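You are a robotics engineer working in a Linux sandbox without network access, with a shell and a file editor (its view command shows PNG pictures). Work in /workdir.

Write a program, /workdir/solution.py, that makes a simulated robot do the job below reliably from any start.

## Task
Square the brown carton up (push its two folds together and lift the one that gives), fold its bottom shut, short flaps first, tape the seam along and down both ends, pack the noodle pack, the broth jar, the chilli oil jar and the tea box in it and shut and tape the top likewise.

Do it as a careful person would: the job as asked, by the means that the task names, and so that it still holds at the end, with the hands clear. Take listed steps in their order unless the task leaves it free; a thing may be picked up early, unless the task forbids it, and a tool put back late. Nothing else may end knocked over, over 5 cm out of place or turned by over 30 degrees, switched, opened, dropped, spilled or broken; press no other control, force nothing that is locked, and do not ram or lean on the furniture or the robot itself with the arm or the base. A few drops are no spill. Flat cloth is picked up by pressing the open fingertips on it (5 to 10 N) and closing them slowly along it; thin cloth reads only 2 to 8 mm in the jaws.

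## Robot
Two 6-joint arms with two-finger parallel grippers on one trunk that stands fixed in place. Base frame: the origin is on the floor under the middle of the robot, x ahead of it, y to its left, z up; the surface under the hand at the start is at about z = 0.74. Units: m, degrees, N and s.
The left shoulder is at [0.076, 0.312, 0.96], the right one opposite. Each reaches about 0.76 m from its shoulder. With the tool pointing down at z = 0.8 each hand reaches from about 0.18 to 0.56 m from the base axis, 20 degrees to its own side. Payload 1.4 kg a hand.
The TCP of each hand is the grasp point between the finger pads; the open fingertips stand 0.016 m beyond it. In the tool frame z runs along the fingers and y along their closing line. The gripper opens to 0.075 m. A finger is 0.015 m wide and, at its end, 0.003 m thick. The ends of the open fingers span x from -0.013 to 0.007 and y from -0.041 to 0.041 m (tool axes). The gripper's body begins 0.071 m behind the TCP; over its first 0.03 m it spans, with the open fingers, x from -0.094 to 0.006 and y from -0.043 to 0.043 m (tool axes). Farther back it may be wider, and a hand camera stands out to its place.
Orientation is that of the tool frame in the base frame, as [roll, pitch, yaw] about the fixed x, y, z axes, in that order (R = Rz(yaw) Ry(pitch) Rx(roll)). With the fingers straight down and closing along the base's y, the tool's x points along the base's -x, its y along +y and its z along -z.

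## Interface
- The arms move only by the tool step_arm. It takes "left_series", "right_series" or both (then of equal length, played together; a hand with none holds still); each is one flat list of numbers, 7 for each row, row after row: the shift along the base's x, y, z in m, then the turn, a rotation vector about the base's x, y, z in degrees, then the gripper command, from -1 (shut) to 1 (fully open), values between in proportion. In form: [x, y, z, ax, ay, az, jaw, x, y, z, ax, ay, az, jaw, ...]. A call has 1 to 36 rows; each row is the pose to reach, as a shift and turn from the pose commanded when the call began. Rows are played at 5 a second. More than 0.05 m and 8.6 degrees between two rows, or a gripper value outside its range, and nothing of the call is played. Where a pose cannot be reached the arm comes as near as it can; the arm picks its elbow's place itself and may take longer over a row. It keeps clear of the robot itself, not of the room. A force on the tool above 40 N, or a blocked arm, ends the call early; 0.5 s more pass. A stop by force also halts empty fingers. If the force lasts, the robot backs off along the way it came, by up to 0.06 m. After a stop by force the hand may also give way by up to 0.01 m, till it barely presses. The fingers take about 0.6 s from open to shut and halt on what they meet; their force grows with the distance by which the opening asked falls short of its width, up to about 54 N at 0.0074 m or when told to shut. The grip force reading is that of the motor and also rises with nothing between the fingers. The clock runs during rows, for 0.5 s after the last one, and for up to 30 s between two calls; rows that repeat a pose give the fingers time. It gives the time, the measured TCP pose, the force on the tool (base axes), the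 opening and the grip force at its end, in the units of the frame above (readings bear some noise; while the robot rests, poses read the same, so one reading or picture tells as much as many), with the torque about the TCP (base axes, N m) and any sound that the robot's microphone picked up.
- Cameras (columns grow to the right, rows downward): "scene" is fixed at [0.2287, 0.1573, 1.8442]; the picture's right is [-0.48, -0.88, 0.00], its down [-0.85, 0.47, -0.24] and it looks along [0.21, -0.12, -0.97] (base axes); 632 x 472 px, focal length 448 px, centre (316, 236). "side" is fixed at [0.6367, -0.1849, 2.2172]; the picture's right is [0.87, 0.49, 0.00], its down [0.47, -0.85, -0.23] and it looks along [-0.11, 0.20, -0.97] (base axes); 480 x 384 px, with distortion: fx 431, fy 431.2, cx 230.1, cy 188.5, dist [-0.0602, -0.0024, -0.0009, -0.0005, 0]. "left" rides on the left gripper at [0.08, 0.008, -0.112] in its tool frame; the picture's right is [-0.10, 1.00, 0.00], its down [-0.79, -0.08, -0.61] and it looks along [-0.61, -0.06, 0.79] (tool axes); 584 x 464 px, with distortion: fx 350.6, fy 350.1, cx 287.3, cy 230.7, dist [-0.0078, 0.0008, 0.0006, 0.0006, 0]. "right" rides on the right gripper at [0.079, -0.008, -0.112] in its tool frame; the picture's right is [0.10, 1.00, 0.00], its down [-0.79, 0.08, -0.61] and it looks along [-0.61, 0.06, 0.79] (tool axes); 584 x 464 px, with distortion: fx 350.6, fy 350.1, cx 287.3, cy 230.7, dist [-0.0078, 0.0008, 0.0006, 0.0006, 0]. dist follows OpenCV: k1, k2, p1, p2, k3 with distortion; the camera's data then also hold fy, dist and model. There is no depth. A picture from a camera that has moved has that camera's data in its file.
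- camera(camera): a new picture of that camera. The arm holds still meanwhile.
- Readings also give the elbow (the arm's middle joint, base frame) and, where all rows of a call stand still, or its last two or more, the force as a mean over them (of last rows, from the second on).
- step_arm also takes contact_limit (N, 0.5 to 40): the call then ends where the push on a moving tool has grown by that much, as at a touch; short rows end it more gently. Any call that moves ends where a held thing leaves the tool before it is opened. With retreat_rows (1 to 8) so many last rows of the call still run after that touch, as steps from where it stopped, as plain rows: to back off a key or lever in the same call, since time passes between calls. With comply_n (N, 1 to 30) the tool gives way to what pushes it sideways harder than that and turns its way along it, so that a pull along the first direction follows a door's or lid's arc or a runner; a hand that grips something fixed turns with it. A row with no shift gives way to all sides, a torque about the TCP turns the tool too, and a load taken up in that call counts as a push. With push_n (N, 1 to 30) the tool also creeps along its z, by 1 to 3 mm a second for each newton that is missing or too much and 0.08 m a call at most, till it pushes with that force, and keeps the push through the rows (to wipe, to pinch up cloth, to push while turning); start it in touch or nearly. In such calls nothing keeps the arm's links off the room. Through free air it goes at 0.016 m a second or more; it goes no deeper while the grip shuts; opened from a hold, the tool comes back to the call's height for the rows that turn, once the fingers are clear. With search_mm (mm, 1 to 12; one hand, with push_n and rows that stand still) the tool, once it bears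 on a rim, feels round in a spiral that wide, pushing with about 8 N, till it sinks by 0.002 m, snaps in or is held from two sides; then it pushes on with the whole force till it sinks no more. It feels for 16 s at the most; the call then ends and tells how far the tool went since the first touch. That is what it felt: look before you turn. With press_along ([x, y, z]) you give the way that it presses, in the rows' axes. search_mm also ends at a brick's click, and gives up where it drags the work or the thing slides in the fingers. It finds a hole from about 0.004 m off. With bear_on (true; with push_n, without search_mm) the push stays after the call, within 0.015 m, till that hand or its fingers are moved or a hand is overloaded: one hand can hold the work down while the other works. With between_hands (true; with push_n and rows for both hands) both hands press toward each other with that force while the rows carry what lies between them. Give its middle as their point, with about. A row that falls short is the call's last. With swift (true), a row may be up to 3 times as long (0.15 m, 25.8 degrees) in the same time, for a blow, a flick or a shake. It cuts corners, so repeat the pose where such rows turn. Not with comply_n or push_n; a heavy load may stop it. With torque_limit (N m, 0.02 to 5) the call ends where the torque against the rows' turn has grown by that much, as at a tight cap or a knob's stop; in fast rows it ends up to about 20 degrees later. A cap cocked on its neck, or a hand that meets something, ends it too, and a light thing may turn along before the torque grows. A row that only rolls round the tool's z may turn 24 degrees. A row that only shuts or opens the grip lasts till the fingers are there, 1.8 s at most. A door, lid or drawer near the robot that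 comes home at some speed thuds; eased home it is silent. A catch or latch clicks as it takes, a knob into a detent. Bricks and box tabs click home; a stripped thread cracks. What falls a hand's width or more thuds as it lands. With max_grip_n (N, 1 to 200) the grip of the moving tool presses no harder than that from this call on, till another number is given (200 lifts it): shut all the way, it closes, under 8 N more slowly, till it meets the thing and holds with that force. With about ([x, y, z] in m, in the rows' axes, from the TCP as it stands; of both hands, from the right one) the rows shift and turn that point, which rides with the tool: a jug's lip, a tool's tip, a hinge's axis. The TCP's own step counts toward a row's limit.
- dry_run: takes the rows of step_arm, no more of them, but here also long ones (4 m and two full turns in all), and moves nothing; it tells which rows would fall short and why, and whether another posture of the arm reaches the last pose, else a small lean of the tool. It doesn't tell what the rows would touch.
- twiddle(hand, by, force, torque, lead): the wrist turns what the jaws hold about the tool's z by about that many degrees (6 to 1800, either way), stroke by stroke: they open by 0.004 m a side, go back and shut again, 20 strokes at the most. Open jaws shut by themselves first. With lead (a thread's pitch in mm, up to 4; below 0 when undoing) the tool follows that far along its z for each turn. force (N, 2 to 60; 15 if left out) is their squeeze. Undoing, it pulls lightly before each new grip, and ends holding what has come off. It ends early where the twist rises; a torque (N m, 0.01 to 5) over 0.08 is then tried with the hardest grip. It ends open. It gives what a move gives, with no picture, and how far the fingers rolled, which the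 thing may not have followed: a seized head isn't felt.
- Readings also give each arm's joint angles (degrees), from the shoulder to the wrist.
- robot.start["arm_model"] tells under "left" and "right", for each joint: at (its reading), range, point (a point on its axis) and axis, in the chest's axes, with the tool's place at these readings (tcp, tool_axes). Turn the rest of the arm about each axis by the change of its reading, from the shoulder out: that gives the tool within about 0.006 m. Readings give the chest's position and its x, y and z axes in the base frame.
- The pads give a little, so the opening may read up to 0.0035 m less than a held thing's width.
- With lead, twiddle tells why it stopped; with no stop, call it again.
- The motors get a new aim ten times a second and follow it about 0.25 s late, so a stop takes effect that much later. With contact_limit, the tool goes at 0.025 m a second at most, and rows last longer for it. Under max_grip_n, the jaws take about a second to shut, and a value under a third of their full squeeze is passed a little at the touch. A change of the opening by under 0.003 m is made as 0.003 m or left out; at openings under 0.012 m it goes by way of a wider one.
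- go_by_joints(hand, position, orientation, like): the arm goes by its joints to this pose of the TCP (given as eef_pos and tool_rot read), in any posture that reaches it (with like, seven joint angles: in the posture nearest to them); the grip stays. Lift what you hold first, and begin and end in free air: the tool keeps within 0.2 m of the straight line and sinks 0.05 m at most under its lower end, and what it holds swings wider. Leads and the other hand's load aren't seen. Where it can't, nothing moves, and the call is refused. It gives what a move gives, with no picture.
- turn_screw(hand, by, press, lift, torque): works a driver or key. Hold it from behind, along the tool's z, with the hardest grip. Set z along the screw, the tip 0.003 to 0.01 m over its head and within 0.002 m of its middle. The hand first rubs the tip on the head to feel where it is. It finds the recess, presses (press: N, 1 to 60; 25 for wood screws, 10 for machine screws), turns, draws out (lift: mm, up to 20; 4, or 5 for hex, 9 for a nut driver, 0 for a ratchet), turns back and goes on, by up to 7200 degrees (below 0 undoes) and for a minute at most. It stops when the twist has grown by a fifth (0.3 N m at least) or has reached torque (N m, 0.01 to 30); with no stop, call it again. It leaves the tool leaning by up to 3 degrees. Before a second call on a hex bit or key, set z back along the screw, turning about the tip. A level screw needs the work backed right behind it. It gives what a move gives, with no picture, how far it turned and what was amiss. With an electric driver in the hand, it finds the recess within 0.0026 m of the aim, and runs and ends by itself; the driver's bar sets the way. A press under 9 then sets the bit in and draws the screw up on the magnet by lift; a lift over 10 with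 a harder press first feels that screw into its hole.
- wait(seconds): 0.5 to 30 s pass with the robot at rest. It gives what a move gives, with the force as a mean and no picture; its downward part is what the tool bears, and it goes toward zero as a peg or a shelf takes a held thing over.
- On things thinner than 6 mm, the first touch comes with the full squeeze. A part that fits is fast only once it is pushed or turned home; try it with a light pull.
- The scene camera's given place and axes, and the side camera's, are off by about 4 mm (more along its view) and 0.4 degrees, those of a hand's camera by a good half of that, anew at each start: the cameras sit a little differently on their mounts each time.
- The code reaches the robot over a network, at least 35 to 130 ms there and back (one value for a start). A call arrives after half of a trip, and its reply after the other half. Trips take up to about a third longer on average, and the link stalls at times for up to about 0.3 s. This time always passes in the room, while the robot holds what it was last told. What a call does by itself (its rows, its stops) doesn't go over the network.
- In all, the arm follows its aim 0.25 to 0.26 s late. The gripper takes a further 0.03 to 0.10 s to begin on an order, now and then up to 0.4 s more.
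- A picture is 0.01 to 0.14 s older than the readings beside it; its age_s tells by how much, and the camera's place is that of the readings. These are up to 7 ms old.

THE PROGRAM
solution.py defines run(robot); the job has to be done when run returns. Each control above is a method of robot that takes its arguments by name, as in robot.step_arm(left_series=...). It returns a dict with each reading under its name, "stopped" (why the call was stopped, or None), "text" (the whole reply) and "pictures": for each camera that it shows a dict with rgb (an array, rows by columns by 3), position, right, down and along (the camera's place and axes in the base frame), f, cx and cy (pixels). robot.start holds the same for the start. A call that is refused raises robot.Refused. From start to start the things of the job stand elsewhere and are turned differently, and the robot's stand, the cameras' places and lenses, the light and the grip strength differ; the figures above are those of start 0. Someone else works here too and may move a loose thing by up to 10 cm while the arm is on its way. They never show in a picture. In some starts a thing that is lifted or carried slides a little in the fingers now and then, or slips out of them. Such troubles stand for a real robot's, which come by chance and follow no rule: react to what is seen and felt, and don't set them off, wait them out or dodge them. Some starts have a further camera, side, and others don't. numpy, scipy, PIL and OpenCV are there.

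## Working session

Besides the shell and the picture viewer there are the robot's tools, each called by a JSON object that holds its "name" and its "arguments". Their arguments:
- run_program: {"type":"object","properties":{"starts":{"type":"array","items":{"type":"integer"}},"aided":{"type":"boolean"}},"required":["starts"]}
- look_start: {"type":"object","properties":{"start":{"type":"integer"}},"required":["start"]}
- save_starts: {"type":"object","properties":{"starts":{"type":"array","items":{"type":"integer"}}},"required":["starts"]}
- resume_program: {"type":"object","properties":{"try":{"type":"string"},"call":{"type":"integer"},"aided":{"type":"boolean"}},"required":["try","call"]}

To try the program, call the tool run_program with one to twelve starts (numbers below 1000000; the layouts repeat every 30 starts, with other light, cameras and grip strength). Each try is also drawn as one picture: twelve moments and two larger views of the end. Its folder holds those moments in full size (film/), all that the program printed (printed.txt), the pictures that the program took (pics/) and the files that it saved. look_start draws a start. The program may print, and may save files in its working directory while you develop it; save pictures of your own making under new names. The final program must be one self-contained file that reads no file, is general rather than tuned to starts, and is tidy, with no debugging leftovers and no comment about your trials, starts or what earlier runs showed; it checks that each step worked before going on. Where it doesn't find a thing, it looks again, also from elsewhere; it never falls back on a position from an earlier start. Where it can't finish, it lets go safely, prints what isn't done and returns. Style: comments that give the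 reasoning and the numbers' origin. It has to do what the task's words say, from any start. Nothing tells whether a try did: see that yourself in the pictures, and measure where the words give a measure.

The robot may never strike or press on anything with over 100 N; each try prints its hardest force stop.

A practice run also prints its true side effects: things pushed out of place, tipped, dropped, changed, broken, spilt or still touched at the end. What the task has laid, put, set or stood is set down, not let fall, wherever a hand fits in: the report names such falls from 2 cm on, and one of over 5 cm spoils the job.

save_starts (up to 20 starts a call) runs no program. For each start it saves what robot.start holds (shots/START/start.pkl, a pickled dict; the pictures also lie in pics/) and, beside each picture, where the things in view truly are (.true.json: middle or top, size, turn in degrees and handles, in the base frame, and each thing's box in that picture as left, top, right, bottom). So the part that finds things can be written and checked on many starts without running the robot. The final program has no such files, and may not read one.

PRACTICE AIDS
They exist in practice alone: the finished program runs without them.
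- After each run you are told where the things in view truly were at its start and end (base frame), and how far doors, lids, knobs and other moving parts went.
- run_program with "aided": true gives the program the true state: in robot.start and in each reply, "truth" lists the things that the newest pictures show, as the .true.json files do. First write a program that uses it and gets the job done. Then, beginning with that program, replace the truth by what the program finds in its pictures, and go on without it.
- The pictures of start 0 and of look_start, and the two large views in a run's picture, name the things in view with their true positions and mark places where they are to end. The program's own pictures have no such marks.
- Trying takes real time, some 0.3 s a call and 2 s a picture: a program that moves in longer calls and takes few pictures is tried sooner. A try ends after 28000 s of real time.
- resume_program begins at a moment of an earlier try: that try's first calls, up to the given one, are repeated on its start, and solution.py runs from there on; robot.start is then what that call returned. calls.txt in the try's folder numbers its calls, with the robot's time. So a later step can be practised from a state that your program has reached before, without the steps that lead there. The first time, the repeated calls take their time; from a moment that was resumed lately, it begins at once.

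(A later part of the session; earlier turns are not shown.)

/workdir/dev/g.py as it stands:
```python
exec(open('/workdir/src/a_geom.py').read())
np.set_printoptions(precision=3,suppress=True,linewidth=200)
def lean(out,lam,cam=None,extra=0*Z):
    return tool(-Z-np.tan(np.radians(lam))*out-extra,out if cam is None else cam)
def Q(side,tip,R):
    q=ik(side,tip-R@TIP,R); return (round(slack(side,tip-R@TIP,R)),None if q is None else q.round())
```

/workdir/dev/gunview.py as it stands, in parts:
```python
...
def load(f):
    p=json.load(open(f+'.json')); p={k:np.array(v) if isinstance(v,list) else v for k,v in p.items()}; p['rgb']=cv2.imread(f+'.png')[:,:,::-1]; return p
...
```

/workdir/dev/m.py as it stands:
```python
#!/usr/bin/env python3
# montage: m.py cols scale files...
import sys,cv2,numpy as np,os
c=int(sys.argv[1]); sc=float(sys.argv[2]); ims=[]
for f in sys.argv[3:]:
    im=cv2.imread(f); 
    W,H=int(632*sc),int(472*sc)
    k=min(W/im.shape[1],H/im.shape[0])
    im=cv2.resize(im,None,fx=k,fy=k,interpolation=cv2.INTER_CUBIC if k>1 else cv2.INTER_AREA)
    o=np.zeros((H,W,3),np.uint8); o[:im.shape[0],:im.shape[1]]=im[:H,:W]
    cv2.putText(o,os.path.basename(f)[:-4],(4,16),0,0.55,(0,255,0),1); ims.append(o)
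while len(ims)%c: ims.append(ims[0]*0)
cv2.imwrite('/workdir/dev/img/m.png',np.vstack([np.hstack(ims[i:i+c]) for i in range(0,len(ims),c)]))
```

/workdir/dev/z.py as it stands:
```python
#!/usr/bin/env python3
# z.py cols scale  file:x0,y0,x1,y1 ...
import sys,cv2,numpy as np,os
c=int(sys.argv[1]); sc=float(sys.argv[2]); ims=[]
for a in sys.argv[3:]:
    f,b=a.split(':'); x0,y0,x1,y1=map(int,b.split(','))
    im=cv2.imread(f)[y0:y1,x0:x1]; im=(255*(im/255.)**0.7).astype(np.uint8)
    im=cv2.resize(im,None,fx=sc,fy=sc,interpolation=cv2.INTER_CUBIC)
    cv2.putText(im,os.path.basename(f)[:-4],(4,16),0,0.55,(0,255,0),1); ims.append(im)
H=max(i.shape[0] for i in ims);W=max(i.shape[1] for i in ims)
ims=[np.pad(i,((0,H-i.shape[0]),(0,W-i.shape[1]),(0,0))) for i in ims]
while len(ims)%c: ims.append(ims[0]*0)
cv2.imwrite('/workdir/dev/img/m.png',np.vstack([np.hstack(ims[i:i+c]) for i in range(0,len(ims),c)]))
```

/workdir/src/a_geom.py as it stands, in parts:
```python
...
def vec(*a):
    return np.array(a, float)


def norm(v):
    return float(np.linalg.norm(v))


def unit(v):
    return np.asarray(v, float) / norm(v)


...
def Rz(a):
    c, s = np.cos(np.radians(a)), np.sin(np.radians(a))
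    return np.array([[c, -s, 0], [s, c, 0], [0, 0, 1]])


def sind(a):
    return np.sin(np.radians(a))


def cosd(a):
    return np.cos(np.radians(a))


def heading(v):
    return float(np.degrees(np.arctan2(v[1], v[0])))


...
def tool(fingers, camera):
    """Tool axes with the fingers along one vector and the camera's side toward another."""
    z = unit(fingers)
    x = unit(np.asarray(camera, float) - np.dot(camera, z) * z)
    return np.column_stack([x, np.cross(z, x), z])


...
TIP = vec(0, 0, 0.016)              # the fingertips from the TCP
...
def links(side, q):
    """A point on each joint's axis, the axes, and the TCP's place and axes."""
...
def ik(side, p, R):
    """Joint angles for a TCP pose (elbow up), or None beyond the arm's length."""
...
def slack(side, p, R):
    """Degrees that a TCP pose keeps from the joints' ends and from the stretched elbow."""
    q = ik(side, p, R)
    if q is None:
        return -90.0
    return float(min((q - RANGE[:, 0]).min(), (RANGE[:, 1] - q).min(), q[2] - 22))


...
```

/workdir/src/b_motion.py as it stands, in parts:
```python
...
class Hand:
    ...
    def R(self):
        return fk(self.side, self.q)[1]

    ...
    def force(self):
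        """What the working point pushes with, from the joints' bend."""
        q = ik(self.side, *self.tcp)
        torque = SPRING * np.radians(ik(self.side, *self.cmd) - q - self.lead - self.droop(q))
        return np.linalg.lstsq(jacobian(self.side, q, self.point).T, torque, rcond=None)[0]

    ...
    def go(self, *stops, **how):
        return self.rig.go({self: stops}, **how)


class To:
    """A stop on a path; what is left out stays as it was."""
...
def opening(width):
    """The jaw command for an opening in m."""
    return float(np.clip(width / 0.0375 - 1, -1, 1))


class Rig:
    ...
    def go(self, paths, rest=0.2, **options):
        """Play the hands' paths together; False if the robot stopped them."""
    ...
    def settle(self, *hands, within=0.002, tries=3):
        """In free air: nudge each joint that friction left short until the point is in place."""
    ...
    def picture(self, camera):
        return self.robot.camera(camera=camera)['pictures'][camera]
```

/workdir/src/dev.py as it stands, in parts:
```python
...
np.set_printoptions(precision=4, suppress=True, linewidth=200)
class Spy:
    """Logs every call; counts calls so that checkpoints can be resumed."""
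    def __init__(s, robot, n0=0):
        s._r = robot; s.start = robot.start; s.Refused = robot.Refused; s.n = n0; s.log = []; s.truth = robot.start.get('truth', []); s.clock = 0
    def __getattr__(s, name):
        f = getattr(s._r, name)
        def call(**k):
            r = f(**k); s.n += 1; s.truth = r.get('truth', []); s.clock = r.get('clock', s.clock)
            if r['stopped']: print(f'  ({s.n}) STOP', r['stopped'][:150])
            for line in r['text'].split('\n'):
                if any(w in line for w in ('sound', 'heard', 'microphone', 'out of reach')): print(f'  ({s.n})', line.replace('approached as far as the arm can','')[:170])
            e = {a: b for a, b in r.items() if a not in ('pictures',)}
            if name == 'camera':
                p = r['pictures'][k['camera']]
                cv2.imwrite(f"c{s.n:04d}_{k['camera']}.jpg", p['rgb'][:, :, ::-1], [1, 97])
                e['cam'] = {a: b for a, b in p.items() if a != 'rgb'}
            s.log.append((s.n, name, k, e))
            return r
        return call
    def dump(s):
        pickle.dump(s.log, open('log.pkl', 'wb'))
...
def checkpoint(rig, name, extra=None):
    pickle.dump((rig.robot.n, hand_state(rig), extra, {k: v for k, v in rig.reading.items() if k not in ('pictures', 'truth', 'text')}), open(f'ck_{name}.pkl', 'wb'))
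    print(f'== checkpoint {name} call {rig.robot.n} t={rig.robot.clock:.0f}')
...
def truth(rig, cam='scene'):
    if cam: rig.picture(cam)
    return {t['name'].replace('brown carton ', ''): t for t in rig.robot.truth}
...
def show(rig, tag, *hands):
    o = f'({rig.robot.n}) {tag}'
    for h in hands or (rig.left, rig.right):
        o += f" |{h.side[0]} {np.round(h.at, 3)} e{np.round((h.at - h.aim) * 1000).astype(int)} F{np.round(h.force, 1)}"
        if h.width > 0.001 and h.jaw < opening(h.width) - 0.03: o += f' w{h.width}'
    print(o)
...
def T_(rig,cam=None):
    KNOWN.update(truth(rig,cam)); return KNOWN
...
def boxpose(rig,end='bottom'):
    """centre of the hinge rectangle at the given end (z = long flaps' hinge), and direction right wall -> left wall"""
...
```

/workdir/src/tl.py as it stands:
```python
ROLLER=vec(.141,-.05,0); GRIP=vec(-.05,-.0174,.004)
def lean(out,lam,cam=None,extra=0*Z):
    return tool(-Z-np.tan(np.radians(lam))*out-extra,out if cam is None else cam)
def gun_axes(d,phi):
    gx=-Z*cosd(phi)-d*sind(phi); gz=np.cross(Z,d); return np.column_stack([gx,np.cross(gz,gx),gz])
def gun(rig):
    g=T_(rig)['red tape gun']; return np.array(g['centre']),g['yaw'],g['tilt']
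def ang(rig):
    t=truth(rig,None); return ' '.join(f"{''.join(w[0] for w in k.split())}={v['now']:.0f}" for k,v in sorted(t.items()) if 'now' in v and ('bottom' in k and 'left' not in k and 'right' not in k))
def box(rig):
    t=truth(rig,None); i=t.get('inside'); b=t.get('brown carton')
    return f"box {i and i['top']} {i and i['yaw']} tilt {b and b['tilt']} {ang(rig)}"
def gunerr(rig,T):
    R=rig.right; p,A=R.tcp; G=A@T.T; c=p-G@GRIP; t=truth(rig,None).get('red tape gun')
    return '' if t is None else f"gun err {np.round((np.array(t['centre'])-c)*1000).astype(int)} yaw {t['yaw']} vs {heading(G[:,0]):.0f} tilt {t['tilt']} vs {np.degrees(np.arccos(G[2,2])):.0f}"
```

{"name": "resume_program", "arguments": {"try": "runs/033_start0", "call": 166, "aided": true}}

```text
start 0: the program ran to its end; ended at 399 s after 38 calls; force stops 0; side effects: kit carton back bottom is still touched; kit gun is still touched; picture: runs/035_start0/film.png
truly, at the start (base frame, m): brown carton middle [0.494, 0.032, 0.742], turned -79.0 degrees; noodle pack middle [0.526, 0.315, 0.761], turned 98.0 degrees; brown carton inside top [0.455, 0.024, 0.813], turned -79.0 degrees; broth jar middle [0.611, -0.252, 0.773], turned -84.0 degrees; chilli oil jar middle [0.682, -0.185, 0.769], turned -12.0 degrees; tea box middle [0.739, 0.296, 0.77], turned -172.0 degrees; red tape gun middle [0.588, -0.437, 0.769], turned -8.0 degrees; brown carton right bottom flap middle [0.453, -0.16, 0.744], turned to -0.0 degrees (shut 90.0, open 0.0); brown carton back bottom flap middle [0.441, -0.121, 0.751], turned to 0.0 degrees (shut 90.0, open 0.0)
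truly, at the end (base frame, m): noodle pack middle [0.526, 0.315, 0.761], turned 98.0 degrees; brown carton inside top [0.384, 0.013, 0.896], turned -36.0 degrees; broth jar middle [0.611, -0.252, 0.773], turned -84.0 degrees; chilli oil jar middle [0.682, -0.185, 0.769], turned -12.0 degrees; tea box middle [0.739, 0.296, 0.77], turned -172.0 degrees; brown carton back bottom flap middle [0.41, 0.038, 0.902], turned to 90.4 degrees (shut 90.0, open 0.0); brown carton back wall middle [0.431, 0.067, 0.856], turned to 92.7 degrees (shut 90.0, open 0.0); red tape gun middle [0.332, 0.022, 1.066], turned -32.0 degrees; brown carton left bottom flap middle [0.324, 0.055, 0.896], turned to 94.1 degrees (shut 90.0, open 0.0); brown carton front bottom flap middle [0.362, -0.016, 0.902], turned to 90.4 degrees (shut 90.0, open 0.0); brown carton right bottom flap middle [0.449, -0.033, 0.897], turned to 92.5 degrees (shut 90.0, open 0.0); brown carton left wall middle [0.296, 0.077, 0.856], turned to 87.3 degrees (shut 90.0, open 0.0); brown carton back top flap middle [0.431, 0.067, 0.775], turned to 0.5 degrees (shut 90.0, open 0.0); brown carton right wall middle [0.477, -0.055, 0.856], turned to 87.3 degrees (shut 90.0, open 0.0); brown carton left top flap middle [0.296, 0.077, 0.779], turned to -0.3 degrees (shut 90.0, open 0.0); brown carton right top flap middle [0.476, -0.055, 0.779], turned to 0.6 degrees (shut 90.0, open 0.0)
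truly, parts that move: brown carton right bottom flap turns from 90 (shut) to 0 (open) degrees: -0 at the start, -0 to 92.5 on the way, 92.5 at the end; brown carton back bottom flap turns from 90 (shut) to 0 (open) degrees: 0 at the start, 0 to 90.4 on the way, 90.4 at the end; brown carton left bottom flap turns from 90 (shut) to 0 (open) degrees: 94.2 at the start, 94.1 to 98.9 on the way, 94.1 at the end; brown carton front bottom flap turns from 90 (shut) to 0 (open) degrees: 90.5 at the start, 90.4 to 90.6 on the way, 90.4 at the end; brown carton left wall turns from 90 (shut) to 0 (open) degrees: 87.2 at the start, 87.2 to 87.3 on the way, 87.3 at the end; brown carton back wall turns from 90 (shut) to 0 (open) degrees: 92.8 at the start, 92.7 to 92.8 on the way, 92.7 at the end; brown carton right wall turns from 90 (shut) to 0 (open) degrees: 87.2 at the start, 87.2 to 87.3 on the way, 87.3 at the end; brown carton right top flap turns from 90 (shut) to 0 (open) degrees: 0.6 at the start, 0.6 to 0.6 on the way, 0.6 at the end
arm would meet the robot's body; short by 0.011 m and 2.0 degrees)
(188) edge s0.100 l-0.002 z0.024 F[-0.3 -0.7 -4.4] box [0.384, 0.013, 0.896] -36.0 tilt 90 bbf=90 fbf=90  [  4  -5 -10] 
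  (189) right hand out of reach, : row 1 (row 1: the arm would meet the robot's body; short by 0.011 m and 1.0 degrees)
(189) edge s0.100 l-0.002 z0.024 F[-0.3 -0.7 -4.4] box [0.384, 0.013, 0.896] -36.0 tilt 90 bbf=90 fbf=90  [  4  -5 -11] 
  (190) right hand out of reach, : row 1 (row 1: the arm would meet the robot's body; short by 0.011 m and 1.0 degrees)
(190) edge s0.100 l-0.002 z0.024 F[-0.3 -0.7 -4.4] box [0.384, 0.013, 0.896] -36.0 tilt 90 bbf=90 fbf=90  [  4  -5 -10] 
  (191) right hand out of reach, : row 1 (row 1: the arm would meet the robot's body; short by 0.01 m and 1.0 degrees)
(191) edge s0.100 l-0.002 z0.024 F[-0.3 -0.7 -4.4] box [0.384, 0.013, 0.896] -36.0 tilt 90 bbf=90 fbf=90  [  4  -5 -11] 
  (192) right hand out of reach, : row 1 (row 1: the arm would meet the robot's body; short by 0.011 m and 1.0 degrees)
(192) edge s0.100 l-0.002 z0.024 F[-0.3 -0.7 -4.4] box [0.384, 0.013, 0.896] -36.0 tilt 90 bbf=90 fbf=90  [  4  -5 -11] 
  (193) right hand out of reach, : row 1 (row 1: the arm would meet the robot's body; short by 0.011 m and 1.0 degrees)
(193) edge s0.100 l-0.002 z0.024 F[-0.3 -0.7 -4.4] box [0.384, 0.013, 0.896] -36.0 tilt 90 bbf=90 fbf=90  [  3  -5 -11] 
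  (194) heard: rip
(194) under s0.099 l0.006 z0.022 F[-2.  -2.6 -5.7] box [0.384, 0.013, 0.896] -36.0 tilt 90 bbf=90 fbf=90  [ 1 -3 -9] yaw
  (195) heard: rip
(195) down s0.073 l-0.014 z0.018 F[-4.  -2.2 -8.8] box [0.384, 0.013, 0.896] -36.0 tilt 90 bbf=90 fbf=90  [ 2 -3 -7] yaw
(196) down s0.037 l-0.021 z0.011 F[ -4.8  -0.9 -12. ] box [0.384, 0.013, 0.896] -36.0 tilt 90 bbf=90 fbf=90  [ 1 -3 -4] yaw
== checkpoint down call 197 t=390
(198) phi54 s0.023 l-0.026 z0.020 F[-3.3 -0.6 -3.7] box [0.384, 0.013, 0.896] -36.0 tilt 90 bbf=90 fbf=90  [ 0 -3 -8] yaw
(199) phi46 s0.005 l-0.037 z0.023 F[-4.2  2.6 -3.8] box [0.384, 0.013, 0.896] -36.0 tilt 90 bbf=90 fbf=90  [-1 -3 -9] yaw
(200) phi38 s-0.002 l-0.028 z0.026 F[-2.7 -0.3  1. ] box [0.384, 0.013, 0.896] -36.0 tilt 90 bbf=90 fbf=90  [ -2  -3 -11] 
  (201) heard: snap
(201) phi30 s-0.021 l-0.024 z0.028 F[-3.2 -0.2  4.4] box [0.384, 0.013, 0.896] -36.0 tilt 90 bbf=90 fbf=90  [ -4  -2 -12] 
(202) off s0.037 l-0.005 z0.026 F[-2.7  1.3  2.2] box [0.384, 0.013, 0.896] -36.0 tilt 90 bbf=90 fbf=90  [ -2  -5 -11] 
== checkpoint cut call 204 t=399
slack
```

```bash
cd /workdir; head -22 runs/035_start0/printed.txt | cut -c1-140; python3 dev/m.py 3 1.0 $(ls runs/035_start0/*.jpg | tail -5)
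```

```text
(168) wall s-0.131 l0.000 z-0.052 F[ 5.7 -0.2  0.9] box [0.384, 0.014, 0.896] -36.0 tilt 90 bbf=89 fbf=90  [-3 -7 -7] yaw
  (169) heard: rip
(169) up s-0.132 l0.001 z-0.032 F[ 5.  -0.6  1.8] box [0.384, 0.014, 0.896] -36.0 tilt 90 bbf=89 fbf=90  [-4 -6 -7] yaw
  (170) heard: rip
(170) up s-0.132 l0.001 z-0.011 F[ 4.6 -0.6  1.6] box [0.384, 0.014, 0.896] -36.0 tilt 90 bbf=89 fbf=90  [-4 -6 -7] yaw
(171) corner s-0.133 l0.004 z-0.002 F[2.9 0.6 1.5] box [0.384, 0.014, 0.896] -36.0 tilt 90 bbf=89 fbf=90  [-5 -5 -7] yaw
(172) corner s-0.128 l0.010 z0.014 F[ 2.7  0.9 -0.1] box [0.384, 0.014, 0.896] -36.0 tilt 90 bbf=89 fbf=90  [-4 -5 -7] yaw
(173) corner s-0.096 l0.004 z0.018 F[ 1.1  1.9 -0.2] box [0.384, 0.013, 0.896] -36.0 tilt 90 bbf=89 fbf=90  [-5 -4 -6] yaw
(174) over s-0.067 l-0.004 z0.016 F[ 0.5 -0.3 -2.9] box [0.384, 0.013, 0.896] -36.0 tilt 90 bbf=89 fbf=90  [-5 -5 -5] yaw
(175) top s-0.068 l-0.005 z0.015 F[-0.1  0.5 -6.7] box [0.384, 0.013, 0.896] -36.0 tilt 90 bbf=89 fbf=91  [-6 -4 -4] yaw
(176) top s-0.063 l-0.003 z0.017 F[ 0.6  1.6 -7.3] box [0.384, 0.014, 0.896] -36.0 tilt 90 bbf=90 fbf=91  [-5 -5 -6] yaw
== checkpoint half call 177 t=360
(178) hold |l [0.411 0.05  0.907] e[-3 -1  3] F[  1.1  -1.3 -17.1]
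(178) L s-0.062 l-0.002 z0.017 F[-0.1  2.  -7.3] box [0.384, 0.013, 0.896] -36.0 tilt 90 bbf=90 fbf=90  [-5 -4 -6] yaw
  (179) heard: snap, rip
(179) top s-0.029 l0.006 z0.022 F[-0.1  0.4 -5.6] box [0.384, 0.013, 0.896] -36.0 tilt 90 bbf=90 fbf=90  [-5 -5 -8] yaw
  (180) heard: rip
(180) top s0.003 l0.002 z0.024 F[ 0.1 -0.3 -6.3] box [0.384, 0.013, 0.896] -36.0 tilt 90 bbf=90 fbf=90  [-3 -5 -9] yaw
  (181) heard: rip
(181) top s0.029 l-0.002 z0.024 F[-0.3 -0.1 -6.2] box [0.384, 0.013, 0.896] -36.0 tilt 90 bbf=90 fbf=90  [  0  -5 -10] 
(182) top s0.052 l-0.006 z0.024 F[ 0.4 -1.3 -5.8] box [0.384, 0.013, 0.896] -36.0 tilt 90 bbf=90 fbf=90  [  2  -5 -10] 
(183) top s0.080 l-0.012 z0.024 F[ 0.5  0.3 -5.7] box [0.384, 0.013, 0.896] -36.0 tilt 90 bbf=90 fbf=90  [  3  -4 -11] 
```

View /workdir/dev/img/m.png

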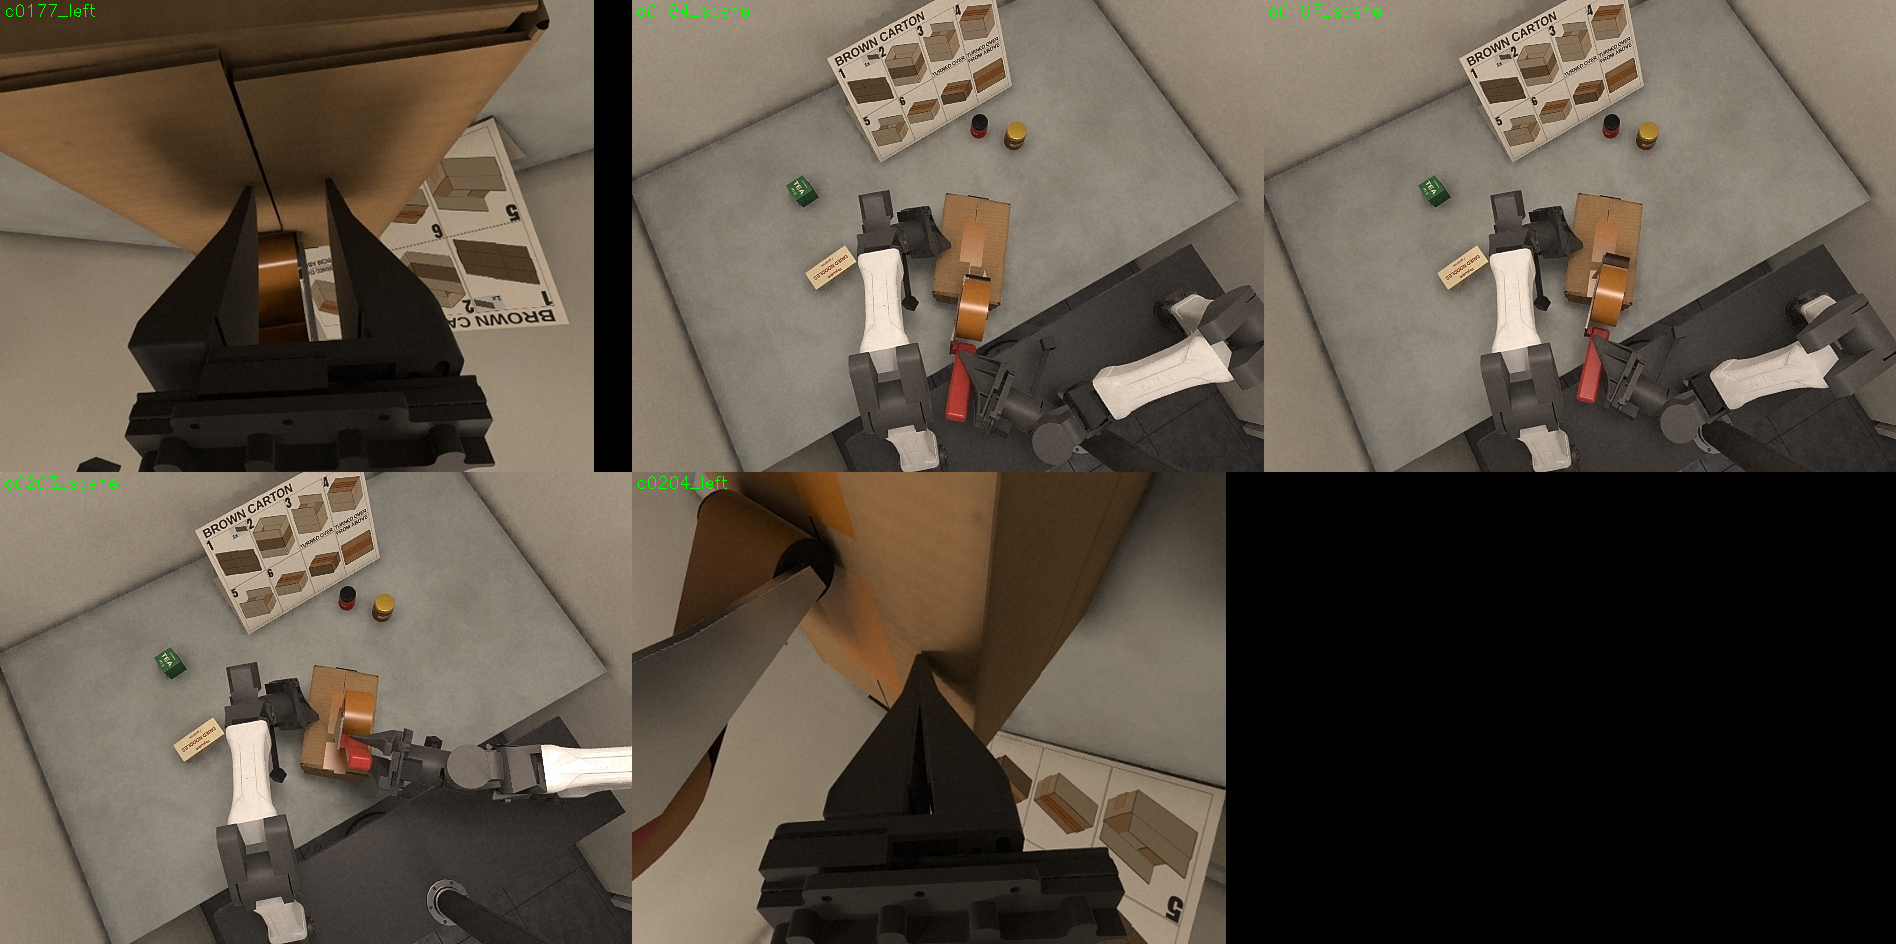

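```bash
cd /workdir
python3 - <<'E'
exec(open('dev/g.py').read())
import pickle
d=pickle.load(open('shots/0/start.pkl','rb'))['pictures']
def ray(c,u,v):
    p=d[c]; r=np.array(p['right'])*(u-p['cx'])/p['f']+np.array(p['down'])*(v-p['cy'])/p['f']+np.array(p['along']); return np.array(p['position']),unit(r)
def tri(a,b):
    A=sum(np.eye(3)-np.outer(r,r) for o,r in (a,b)); return np.linalg.solve(A,sum((np.eye(3)-np.outer(r,r))@o for o,r in (a,b)))
print('pole flange',tri(ray('scene',446,428),ray('side',99,168)))
for n,name,k,e in pickle.load(open('runs/035_start0/log.pkl','rb')):
    if n in (183,185,186,187,190):
        q=np.delete(e['right_joint angles'],2); P=links('right',q)[0]; print(n,q,P[2:5].round(3).tolist(),[l[40:] for l in e['text'].split('\n') if 'reach' in l])
E
python3 dev/z.py 2 2.2 runs/034_start0/c0180_side.jpg:0,0,300,300 runs/035_start0/c0184_scene.jpg:300,190,632,472
```

```text
pole flange [-0.105 -0.039  0.501]
183 [ 93.5  13.2 118.7 -28.9 144.5 -53.8] [[0.055, -0.22, 1.217], [0.042, 0.002, 1.098], [0.037, 0.074, 1.081]] []
185 [ 94.7  14.  117.2 -29.3 144.2 -53. ] [[0.053, -0.216, 1.216], [0.035, 0.007, 1.1], [0.029, 0.079, 1.085]] []
186 [ 94.7  14.3 116.8 -29.3 144.2 -53. ] [[0.053, -0.215, 1.216], [0.035, 0.008, 1.1], [0.029, 0.08, 1.085]] ["ar as the arm can: row 2 (row 2: the arm would meet the robot's body; short by 0.006 m and 0.0 degrees)"]
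187 [ 94.7  14.3 116.8 -29.3 144.2 -53. ] [[0.053, -0.215, 1.216], [0.035, 0.008, 1.1], [0.029, 0.08, 1.085]] ["ar as the arm can: row 1 (row 1: the arm would meet the robot's body; short by 0.012 m and 2.0 degrees)"]
190 [ 94.8  14.3 116.8 -29.3 144.2 -52.9] [[0.053, -0.215, 1.216], [0.034, 0.008, 1.1], [0.028, 0.08, 1.085]] ["ar as the arm can: row 1 (row 1: the arm would meet the robot's body; short by 0.011 m and 1.0 degrees)"]
```

View /workdir/dev/img/m.png

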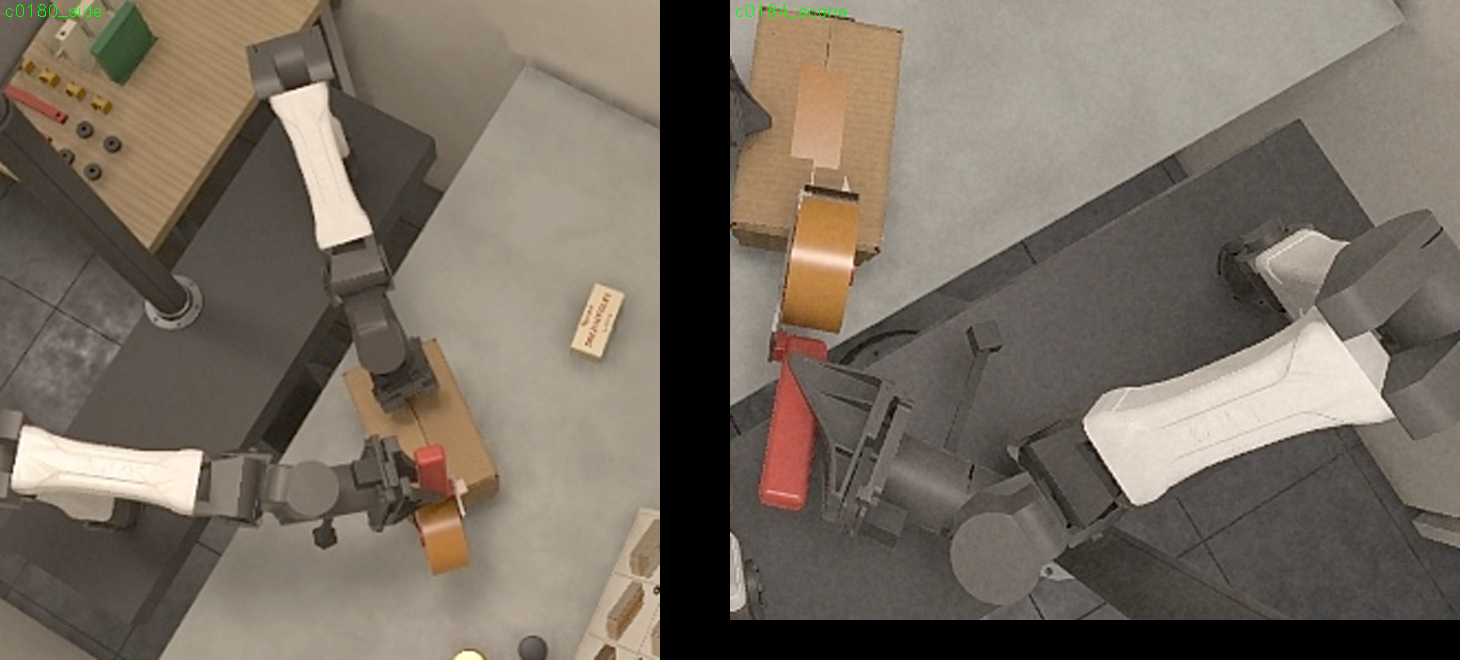

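```bash
cd /workdir; cat > dev/reach_tape4.py <<'E'
exec(open('dev/g.py').read())
ROLLER=vec(.141,-.05,0); GRIP=vec(-.05,-.0174,.004)
def gun_axes(d,phi):
    gx=-Z*cosd(phi)-d*sind(phi); gz=np.cross(Z,d); return np.column_stack([gx,np.cross(gz,gx),gz])
def seg(p,a,b):
    t=np.clip((p-a)@(b-a)/((b-a)@(b-a)),0,1); return norm(p-a-t*(b-a))
def ev(cx,cy,hd,pitch=15,top=(.904,.836)):
    T=tool(vec(sind(pitch),0,-cosd(pitch)),X); d=Rz(hd)@X; n=np.cross(d,Z); out=dict(sl=99,pole=9,plat=9,larm=9,L=99)
    for zt in top:
        C=vec(cx,cy,zt); RL=lean(n,40,d,.7*d); pl=C+.05*n; ql=ik('left',pl-RL@TIP,RL)
        out['L']=min(out['L'],Q('left',pl,RL)[0],Q('left',C+.03*d,lean(d,40))[0])
        if ql is None: return None
        PL=links('left',ql)[0]
        for s,z,phi in ((-.16,-.06,0),(-.127,.03,0),(-.05,.013,5),(.05,.013,45),(.127,.02,62),(.127,-.06,62),(.127,-.06,45),(.16,-.03,45)):
            G=gun_axes(d,phi); ro=C+s*d+z*Z; p=ro+G@(GRIP-ROLLER); R=G@T; out['sl']=min(out['sl'],slack('right',p,R)); q=ik('right',p,R)
            if q is None: return None
            P=links('right',q)[0]; he=ro+G@(vec(-.1535,-.0174,0)-ROLLER)
            for w in (P[3],P[4]): out['pole']=min(out['pole'],np.hypot(w[0]+.03,w[1]))
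            for w,r in ((P[4],.04),(p+R@vec(.08,0,-.112),.02),(p+R@vec(-.044,.043,-.09),0),(p+R@vec(-.044,-.043,-.09),0),(he,.015)):
                out['plat']=min(out['plat'],max(w[2]-r-.89,w[0]-r-.13))
            for w in (he,(he+p)/2,p,p+R@vec(-.094,0,-.08)):
                out['larm']=min(out['larm'],seg(w,PL[0]-.07*Z,PL[1]),seg(w,PL[1],PL[2]),seg(w,PL[2],PL[3]))
    return out
if __name__=='__main__':
    print({k:round(v,3) for k,v in ev(.385,.013,144).items()})
    res=[]
    for cx in (.40,.43,.46,.49):
      for cy in np.arange(-.16,.13,.04):
        for hd in range(110,200,10):
            o=ev(cx,cy,hd)
            if o: res.append((min(o['sl'],o['L'],(o['pole']-.075)*700,o['plat']*700+7,(o['larm']-.06)*700),cx,round(cy,2),hd,{k:round(float(v),3) for k,v in o.items()}))
    res.sort(key=lambda r:-r[0])
    for cx in (.40,.43,.46,.49):
        for r in [r for r in res if r[1]==cx][:4]: print(round(r[0]),*r[1:])
E
python3 dev/reach_tape4.py
```

```text
{'sl': 30.259, 'pole': np.float64(0.054), 'plat': np.float64(-0.035), 'larm': 0.058, 'L': 45}
4 0.4 -0.16 130 {'sl': 21.579, 'pole': 0.085, 'plat': -0.005, 'larm': 0.084, 'L': 9.0}
2 0.4 -0.12 130 {'sl': 24.565, 'pole': 0.087, 'plat': -0.005, 'larm': 0.063, 'L': 26.0}
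-2 0.4 0.04 170 {'sl': 1.291, 'pole': 0.072, 'plat': -0.007, 'larm': 0.184, 'L': 47.0}
-5 0.4 -0.16 140 {'sl': 9.685, 'pole': 0.076, 'plat': -0.018, 'larm': 0.145, 'L': 39.0}
5 0.43 -0.16 140 {'sl': 6.012, 'pole': 0.101, 'plat': -0.003, 'larm': 0.135, 'L': 23.0}
5 0.43 -0.12 140 {'sl': 12.398, 'pole': 0.089, 'plat': -0.003, 'larm': 0.113, 'L': 35.0}
5 0.43 -0.08 140 {'sl': 18.424, 'pole': 0.094, 'plat': -0.003, 'larm': 0.089, 'L': 43.0}
5 0.43 -0.08 150 {'sl': 6.106, 'pole': 0.083, 'plat': -0.003, 'larm': 0.151, 'L': 52.0}
10 0.46 -0.12 140 {'sl': 10.757, 'pole': 0.119, 'plat': 0.004, 'larm': 0.104, 'L': 14.0}
10 0.46 -0.08 140 {'sl': 17.017, 'pole': 0.12, 'plat': 0.004, 'larm': 0.082, 'L': 26.0}
5 0.46 -0.04 150 {'sl': 11.158, 'pole': 0.105, 'plat': -0.003, 'larm': 0.115, 'L': 49.0}
5 0.46 0.0 150 {'sl': 17.325, 'pole': 0.106, 'plat': -0.003, 'larm': 0.088, 'L': 47.0}
10 0.49 -0.04 150 {'sl': 10.73, 'pole': 0.135, 'plat': 0.005, 'larm': 0.108, 'L': 40.0}
10 0.49 0.0 150 {'sl': 16.942, 'pole': 0.129, 'plat': 0.005, 'larm': 0.082, 'L': 44.0}
4 0.49 -0.08 150 {'sl': 4.202, 'pole': 0.14, 'plat': 0.005, 'larm': 0.133, 'L': 34.0}
-3 0.49 -0.12 150 {'sl': -3.119, 'pole': 0.154, 'plat': 0.005, 'larm': 0.156, 'L': 24.0}
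```

```bash
cd /workdir; python3 - <<'E'
exec(open('dev/g.py').read())
import pickle
d=pickle.load(open('shots/0/start.pkl','rb'))['pictures']
def ray(c,u,v):
    p=d[c]; x,y=(u-p['cx'])/p['f'],(v-p['cy'])/p['f']
    if 'dist' in p: k=1+p['dist'][0]*(x*x+y*y); x/=k; y/=k
    r=np.array(p['right'])*x+np.array(p['down'])*y+np.array(p['along']); return np.array(p['position']),unit(r)
def tri(a,b):
    A=sum(np.eye(3)-np.outer(r,r) for o,r in (a,b)); return np.linalg.solve(A,sum((np.eye(3)-np.outer(r,r))@o for o,r in (a,b)))
F=tri(ray('scene',446,428),ray('side',79,138)); print('pole flange',F)
at=lambda c,u,v,z:(lambda o,r:o+r*(z-o[2])/r[2])(*ray(c,u,v))
print(at('scene',300+(1300-730)/2.2,190+120/2.2,F[2]),at('scene',300,190+405/2.2,F[2]),at('side',435/2.2,140/2.2,F[2]))
E
```

```text
pole flange [-0.042 -0.002  0.858]
[ 0.163 -0.433  0.858] [0.198 0.213 0.858] [0.166 0.427 0.858]
```

```bash
cd /workdir; sed -i 's/w\[2\]-r-.89,w\[0\]-r-.13/w[2]-r-.868,w[0]-r-.17/; s/np.hypot(w\[0\]+.03,w\[1\])/np.hypot(w[0]+.04,w[1])/; s/for cx in (.40,.43,.46,.49)/for cx in (.42,.44,.46,.48)/; s/np.arange(-.16,.13,.04)/np.arange(-.14,.07,.02)/; s/range(110,200,10)/range(125,165,5)/' dev/reach_tape4.py; python3 dev/reach_tape4.py | cut -c1-120; cat dev/sum.txt | head -12
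```

```text
{'sl': 30.259, 'pole': np.float64(0.062), 'plat': np.float64(-0.016), 'larm': 0.058, 'L': 45}
-4 0.42 -0.14 135 {'sl': 16.255, 'pole': 0.1, 'plat': -0.016, 'larm': 0.099, 'L': 21.0}
-4 0.42 -0.14 140 {'sl': 10.174, 'pole': 0.093, 'plat': -0.016, 'larm': 0.127, 'L': 35.0}
-4 0.42 -0.14 145 {'sl': 3.71, 'pole': 0.101, 'plat': -0.016, 'larm': 0.159, 'L': 45.0}
-4 0.42 -0.14 150 {'sl': -3.667, 'pole': 0.121, 'plat': -0.016, 'larm': 0.179, 'L': 53.0}
-1 0.44 -0.12 135 {'sl': 17.782, 'pole': 0.122, 'plat': -0.012, 'larm': 0.079, 'L': 12.0}
-1 0.44 -0.1 135 {'sl': 20.827, 'pole': 0.119, 'plat': -0.012, 'larm': 0.068, 'L': 20.0}
-2 0.44 -0.08 135 {'sl': 23.864, 'pole': 0.116, 'plat': -0.012, 'larm': 0.056, 'L': 25.0}
-4 0.44 -0.14 140 {'sl': 8.536, 'pole': 0.113, 'plat': -0.016, 'larm': 0.122, 'L': 23.0}
9 0.46 -0.12 140 {'sl': 10.757, 'pole': 0.129, 'plat': 0.002, 'larm': 0.104, 'L': 14.0}
9 0.46 -0.1 140 {'sl': 13.919, 'pole': 0.129, 'plat': 0.002, 'larm': 0.093, 'L': 21.0}
9 0.46 -0.08 140 {'sl': 17.017, 'pole': 0.129, 'plat': 0.002, 'larm': 0.082, 'L': 26.0}
8 0.46 0.02 160 {'sl': 8.298, 'pole': 0.113, 'plat': 0.001, 'larm': 0.135, 'L': 51.0}
17 0.48 0.0 150 {'sl': 17.003, 'pole': 0.131, 'plat': 0.018, 'larm': 0.084, 'L': 46.0}
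15 0.48 -0.04 145 {'sl': 16.76, 'pole': 0.136, 'plat': 0.019, 'larm': 0.081, 'L': 34.0}
14 0.48 -0.02 150 {'sl': 13.919, 'pole': 0.136, 'plat': 0.018, 'larm': 0.097, 'L': 47.0}
14 0.48 -0.06 145 {'sl': 13.663, 'pole': 0.142, 'plat': 0.019, 'larm': 0.094, 'L': 31.0}
-- 0 ['scene', 'right', 'left', 'side'] chest [-0.0001, 0.0001, 0.9601] L [0.2517, 0.4725, 1.0058] R [0.2724, -0.4505, 0.9611] [0.2287 0.1573 1.8442]
    brown carton {'centre': [0.494, 0.032, 0.742], 'size': [0.22, 0.091, 0.004], 'yaw': -79.0, 'foot_top_z': [0.74, 0.743]}
    noodle pack {'centre': [0.526, 0.315, 0.761], 'size': [0.115, 0.05, 0.042], 'yaw': 98.0, 'foot_top_z': [0.74, 0.782]}
    brown carton inside {'top': [0.455, 0.024, 0.813], 'size': [0.208, 0.128], 'yaw': -79.0}
    broth jar {'centre': [0.611, -0.252, 0.773], 'size': [0.052, 0.052, 0.066], 'yaw': -84.0, 'foot_top_z': [0.74, 0.806]}
    chilli oil jar {'centre': [0.682, -0.185, 0.769], 'size': [0.044, 0.044, 0.058], 'yaw': -12.0, 'foot_top_z': [0.74, 0.798]}
    tea box {'centre': [0.739, 0.296, 0.77], 'size': [0.048, 0.048, 0.06], 'yaw': -172.0, 'foot_top_z': [0.74, 0.8]}
    red tape gun {'centre': [0.588, -0.437, 0.769], 'size': [0.307, 0.125, 0.058], 'yaw': -8.0, 'foot_top_z': [0.74, 0.798], 'handles': [[0.493, -0.442, 0.769]]}
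    brown carton right bottom flap {'centre': [0.453, -0.16, 0.744], 'handles': [[0.422, -0.143, 0.743]], 'axis': [-0.19, 0.98, -0.03], 'pivot': [0.488, -0.153, 0.744], 'now': -0.0}
    brown carton back bottom flap {'centre': [0.441, -0.121, 0.751], 'handles': [[0.421, -0.161, 0.751]], 'axis': [0.19, -0.98, 0.0], 'pivot': [0.476, -0.114, 0.751], 'now': 0.0}
-- 1 ['scene', 'right', 'left', 'side'] chest [0.0001, -0.0, 0.9598] L [0.3263, 0.2648, 0.9858] R [0.3035, -0.3864, 0.9626] [0.7934 0.5502 1.696 ]
    brown carton {'centre': [0.444, 0.194, 0.742], 'size': [0.22, 0.091, 0.004], 'yaw': 22.0, 'foot_top_z': [0.74, 0.743]}
```

```bash
cd /workdir; python3 - <<'E'
import json,glob
for s in range(30):
    T={t['name']:t for f in glob.glob(f'shots/{s}/pics/*.true.json') for t in json.load(open(f))['things']}
    t=T.get('carton leaflet')
    if t: print(s,t['centre'],t['yaw'],t['size'] if s<3 else '',t.get('tilt') if s<3 else '',end=' | ')
print()
exec(open('dev/reach_tape4.py').read().split("if __name__")[0])
for pitch in (-10,0,15):
    res=[]
    for cx in (.42,.44,.46):
      for cy in np.arange(-.12,.09,.02):
        for hd in range(125,165,5):
            o=ev(cx,cy,hd,pitch)
            if o: res.append((min(o['sl'],o['L'],(o['pole']-.075)*700,o['plat']*700+7,(o['larm']-.055)*700),cx,round(cy,2),hd,{k:round(float(v),3) for k,v in o.items()}))
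    res.sort(key=lambda r:-r[0])
    for cx in (.42,.44,.46):
        for r in [r for r in res if r[1]==cx][:1]: print(pitch,round(r[0]),*r[1:])
E
```

```text
22 [0.772, 0.116, 0.873] -101.0   | 
-10 -6 0.42 0.06 150 {'sl': -5.374, 'pole': 0.116, 'plat': -0.007, 'larm': 0.047, 'L': 44.0}
-10 -7 0.44 0.08 155 {'sl': -6.651, 'pole': 0.135, 'plat': -0.007, 'larm': 0.057, 'L': 45.0}
-10 -6 0.46 0.08 155 {'sl': -6.059, 'pole': 0.15, 'plat': -0.007, 'larm': 0.055, 'L': 45.0}
0 1 0.42 0.0 145 {'sl': 1.121, 'pole': 0.105, 'plat': -0.008, 'larm': 0.066, 'L': 45.0}
0 3 0.44 0.04 150 {'sl': 2.712, 'pole': 0.117, 'plat': 0.007, 'larm': 0.06, 'L': 45.0}
0 2 0.46 0.04 150 {'sl': 2.994, 'pole': 0.132, 'plat': 0.007, 'larm': 0.058, 'L': 45.0}
15 -4 0.42 -0.12 130 {'sl': 25.222, 'pole': 0.112, 'plat': -0.016, 'larm': 0.054, 'L': 9.0}
15 -1 0.44 -0.12 135 {'sl': 17.782, 'pole': 0.122, 'plat': -0.012, 'larm': 0.079, 'L': 12.0}
15 9 0.46 -0.12 140 {'sl': 10.757, 'pole': 0.129, 'plat': 0.002, 'larm': 0.104, 'L': 14.0}
```

```bash
cd /workdir; grep -n "snap\|rip" runs/035_start0/printed.txt | tr '\n' ' '
cat > src/t6.py <<'E'
def main(rig, extra):
    L,R=rig.left,rig.right; C,d,T=extra; n=np.cross(d,Z)
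    R.go(To(R.aim-.085*d+.04*Z))
    A=C*[1,1,0]+.82*Z
    L.go(To(A+.16*d+.14*Z,lean(d,40),jaw=1),To(A+.15*d),To(A+.02*d,speed=.04),To(A+.06*d),To(A+.07*d+.16*Z))
    T_(rig,'scene'); C,d=boxpose(rig); n=np.cross(d,Z); print(C,heading(d))
    R.go(To(C-.15*d-.05*Z,gun_axes(d,3)@T)); rig.settle(R)
    A=C+.03*d
    L.go(To(A+.075*Z,lean(d,40),jaw=opening(.05))); rig.settle(L)
    L.go(To(A+.035*Z,speed=.05),To(A+.004*Z,push=-16*Z,jaw=opening(.03),speed=.04),rest=.6); show(rig,'hold',L); 
    truth(rig); print(box(rig),gunerr(rig,T)); checkpoint(rig,'hold',(C,d,T))
    stroke(rig,C,d,T)
E
cat > src/t7.py <<'E'
def stroke(rig,C,d,T):
    L,R=rig.left,rig.right; n=np.cross(d,Z); ez=.007
    P=lambda s,z:C+s*d+z*Z
    def rep(tag,full=False):
        a=R.at-C; f=R.force; t=rig.reading['text']; print(f"{tag} {a@d*1e3:.0f},{a@n*1e3:.0f},{a[2]*1e3:.0f} F{f@d:.0f},{f@n:.0f},{f[2]:.0f}",'R'*t.count(' rip'),'SNAP'*('snap' in t),*((box(rig),gunerr(rig,T)[7:22]) if full else ()),end='\n' if full else '| ')
    def roll(p,normal,F,phi=None,speed=.03):
        f=R.force; f=f-(f@normal)*normal; f*=min(1,4/norm(f))
        return R.go(To(p+normal*((R.at-p)@normal),None if phi is None else gun_axes(d,phi)@T,push=F*normal+f,speed=speed,spin=20),rest=.2)
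    R.go(To(P(-.127,-.055+ez),speed=.03),To(push=8*d),rest=.6); rep('wall',1)
    for z in (-.04,-.028,-.016,-.004): roll(P(0,z+ez),d,8); rep('up')
    s0=(R.at-C)@d
    R.go(To(R.at,push=0*Z),To(P(s0,.016+ez),speed=.04),To(P(s0+.016,.018+ez),speed=.04)); rep('hop'); R.go(To(P(s0+.016,.0145+ez),push=-10*Z),rest=.4); rep('land',1)
    for s in np.arange(-.10,-.055,.012): roll(P(s,0),-Z,10); rep('top')
    rig.picture('left'); checkpoint(rig,'half',(C,d,T))
    B=C+.05*n+.0*d; RL=lean(n,40,d,.7*d)
    L.go(To(push=0*Z),To(L.aim+.03*Z,speed=.05),To(B+.03*Z,RL,jaw=-1),To(B+.002*Z,speed=.04),To(push=-18*Z),rest=.6); rep('L',1)
    for s in np.arange(-.04,.105,.018): roll(P(s,0),-Z,10,np.interp(s,(-.06,.09),(3,62))); rep('top')
    rep('',1); rig.picture('scene'); checkpoint(rig,'top',(C,d,T))
    z0=R.at[2]-C[2]
    while s<.15:
        s+=.006; f=R.force@n; R.go(To(P(s,z0),push=-8*Z+d+f*n,speed=.03),rest=.2); rep('edge')
        if R.at[2]-C[2]<z0-.008: break
    s1=(R.at-C)@d; rep('',1)
    R.go(To(P(s1,z0-.02),push=-3*d-Z,speed=.03),rest=.2); rep('under')
    for z in (-.02,-.032,-.044,-.056,-.068): roll(P(0,z0+z),-d,8); rep('down')
    rep('',1); rig.picture('scene'); checkpoint(rig,'down',(C,d,T))
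    for phi in (54,46,38):
        roll(R.at,-d,6,phi); rep(f'phi{phi}')
        if 'snap' in rig.reading['text']: break
    R.go(To(R.at,push=0*Z),To(R.at+.03*d,speed=.03),rest=.4); rep('off',1)
    rig.picture('scene'); rig.picture('left'); checkpoint(rig,'cut',(C,d,T))
E
sed -i "s/('sound', 'heard', 'microphone', 'out of reach')/QUIET/; s/^class Spy:/QUIET=['sound', 'heard', 'microphone', 'out of reach']\nclass Spy:/" src/dev.py; echo "QUIET[:]=['out of reach']" >> src/t7.py
./mk tl.py,t7.py,t6.py 033 gun; python3 dev/stub.py | tail -1
```

```text
2:  (169) heard: rip 4:  (170) heard: rip 15:  (179) heard: snap, rip 17:  (180) heard: rip 19:  (181) heard: rip 24:  (185) heard: snap, rip 42:  (194) heard: rip 44:  (195) heard: rip 51:  (201) heard: snap resume 033_start0 159
slack 177r:-90 184r:11 187r:-8 188r:-16 189r:-13 190r:-21 191r:-6
```

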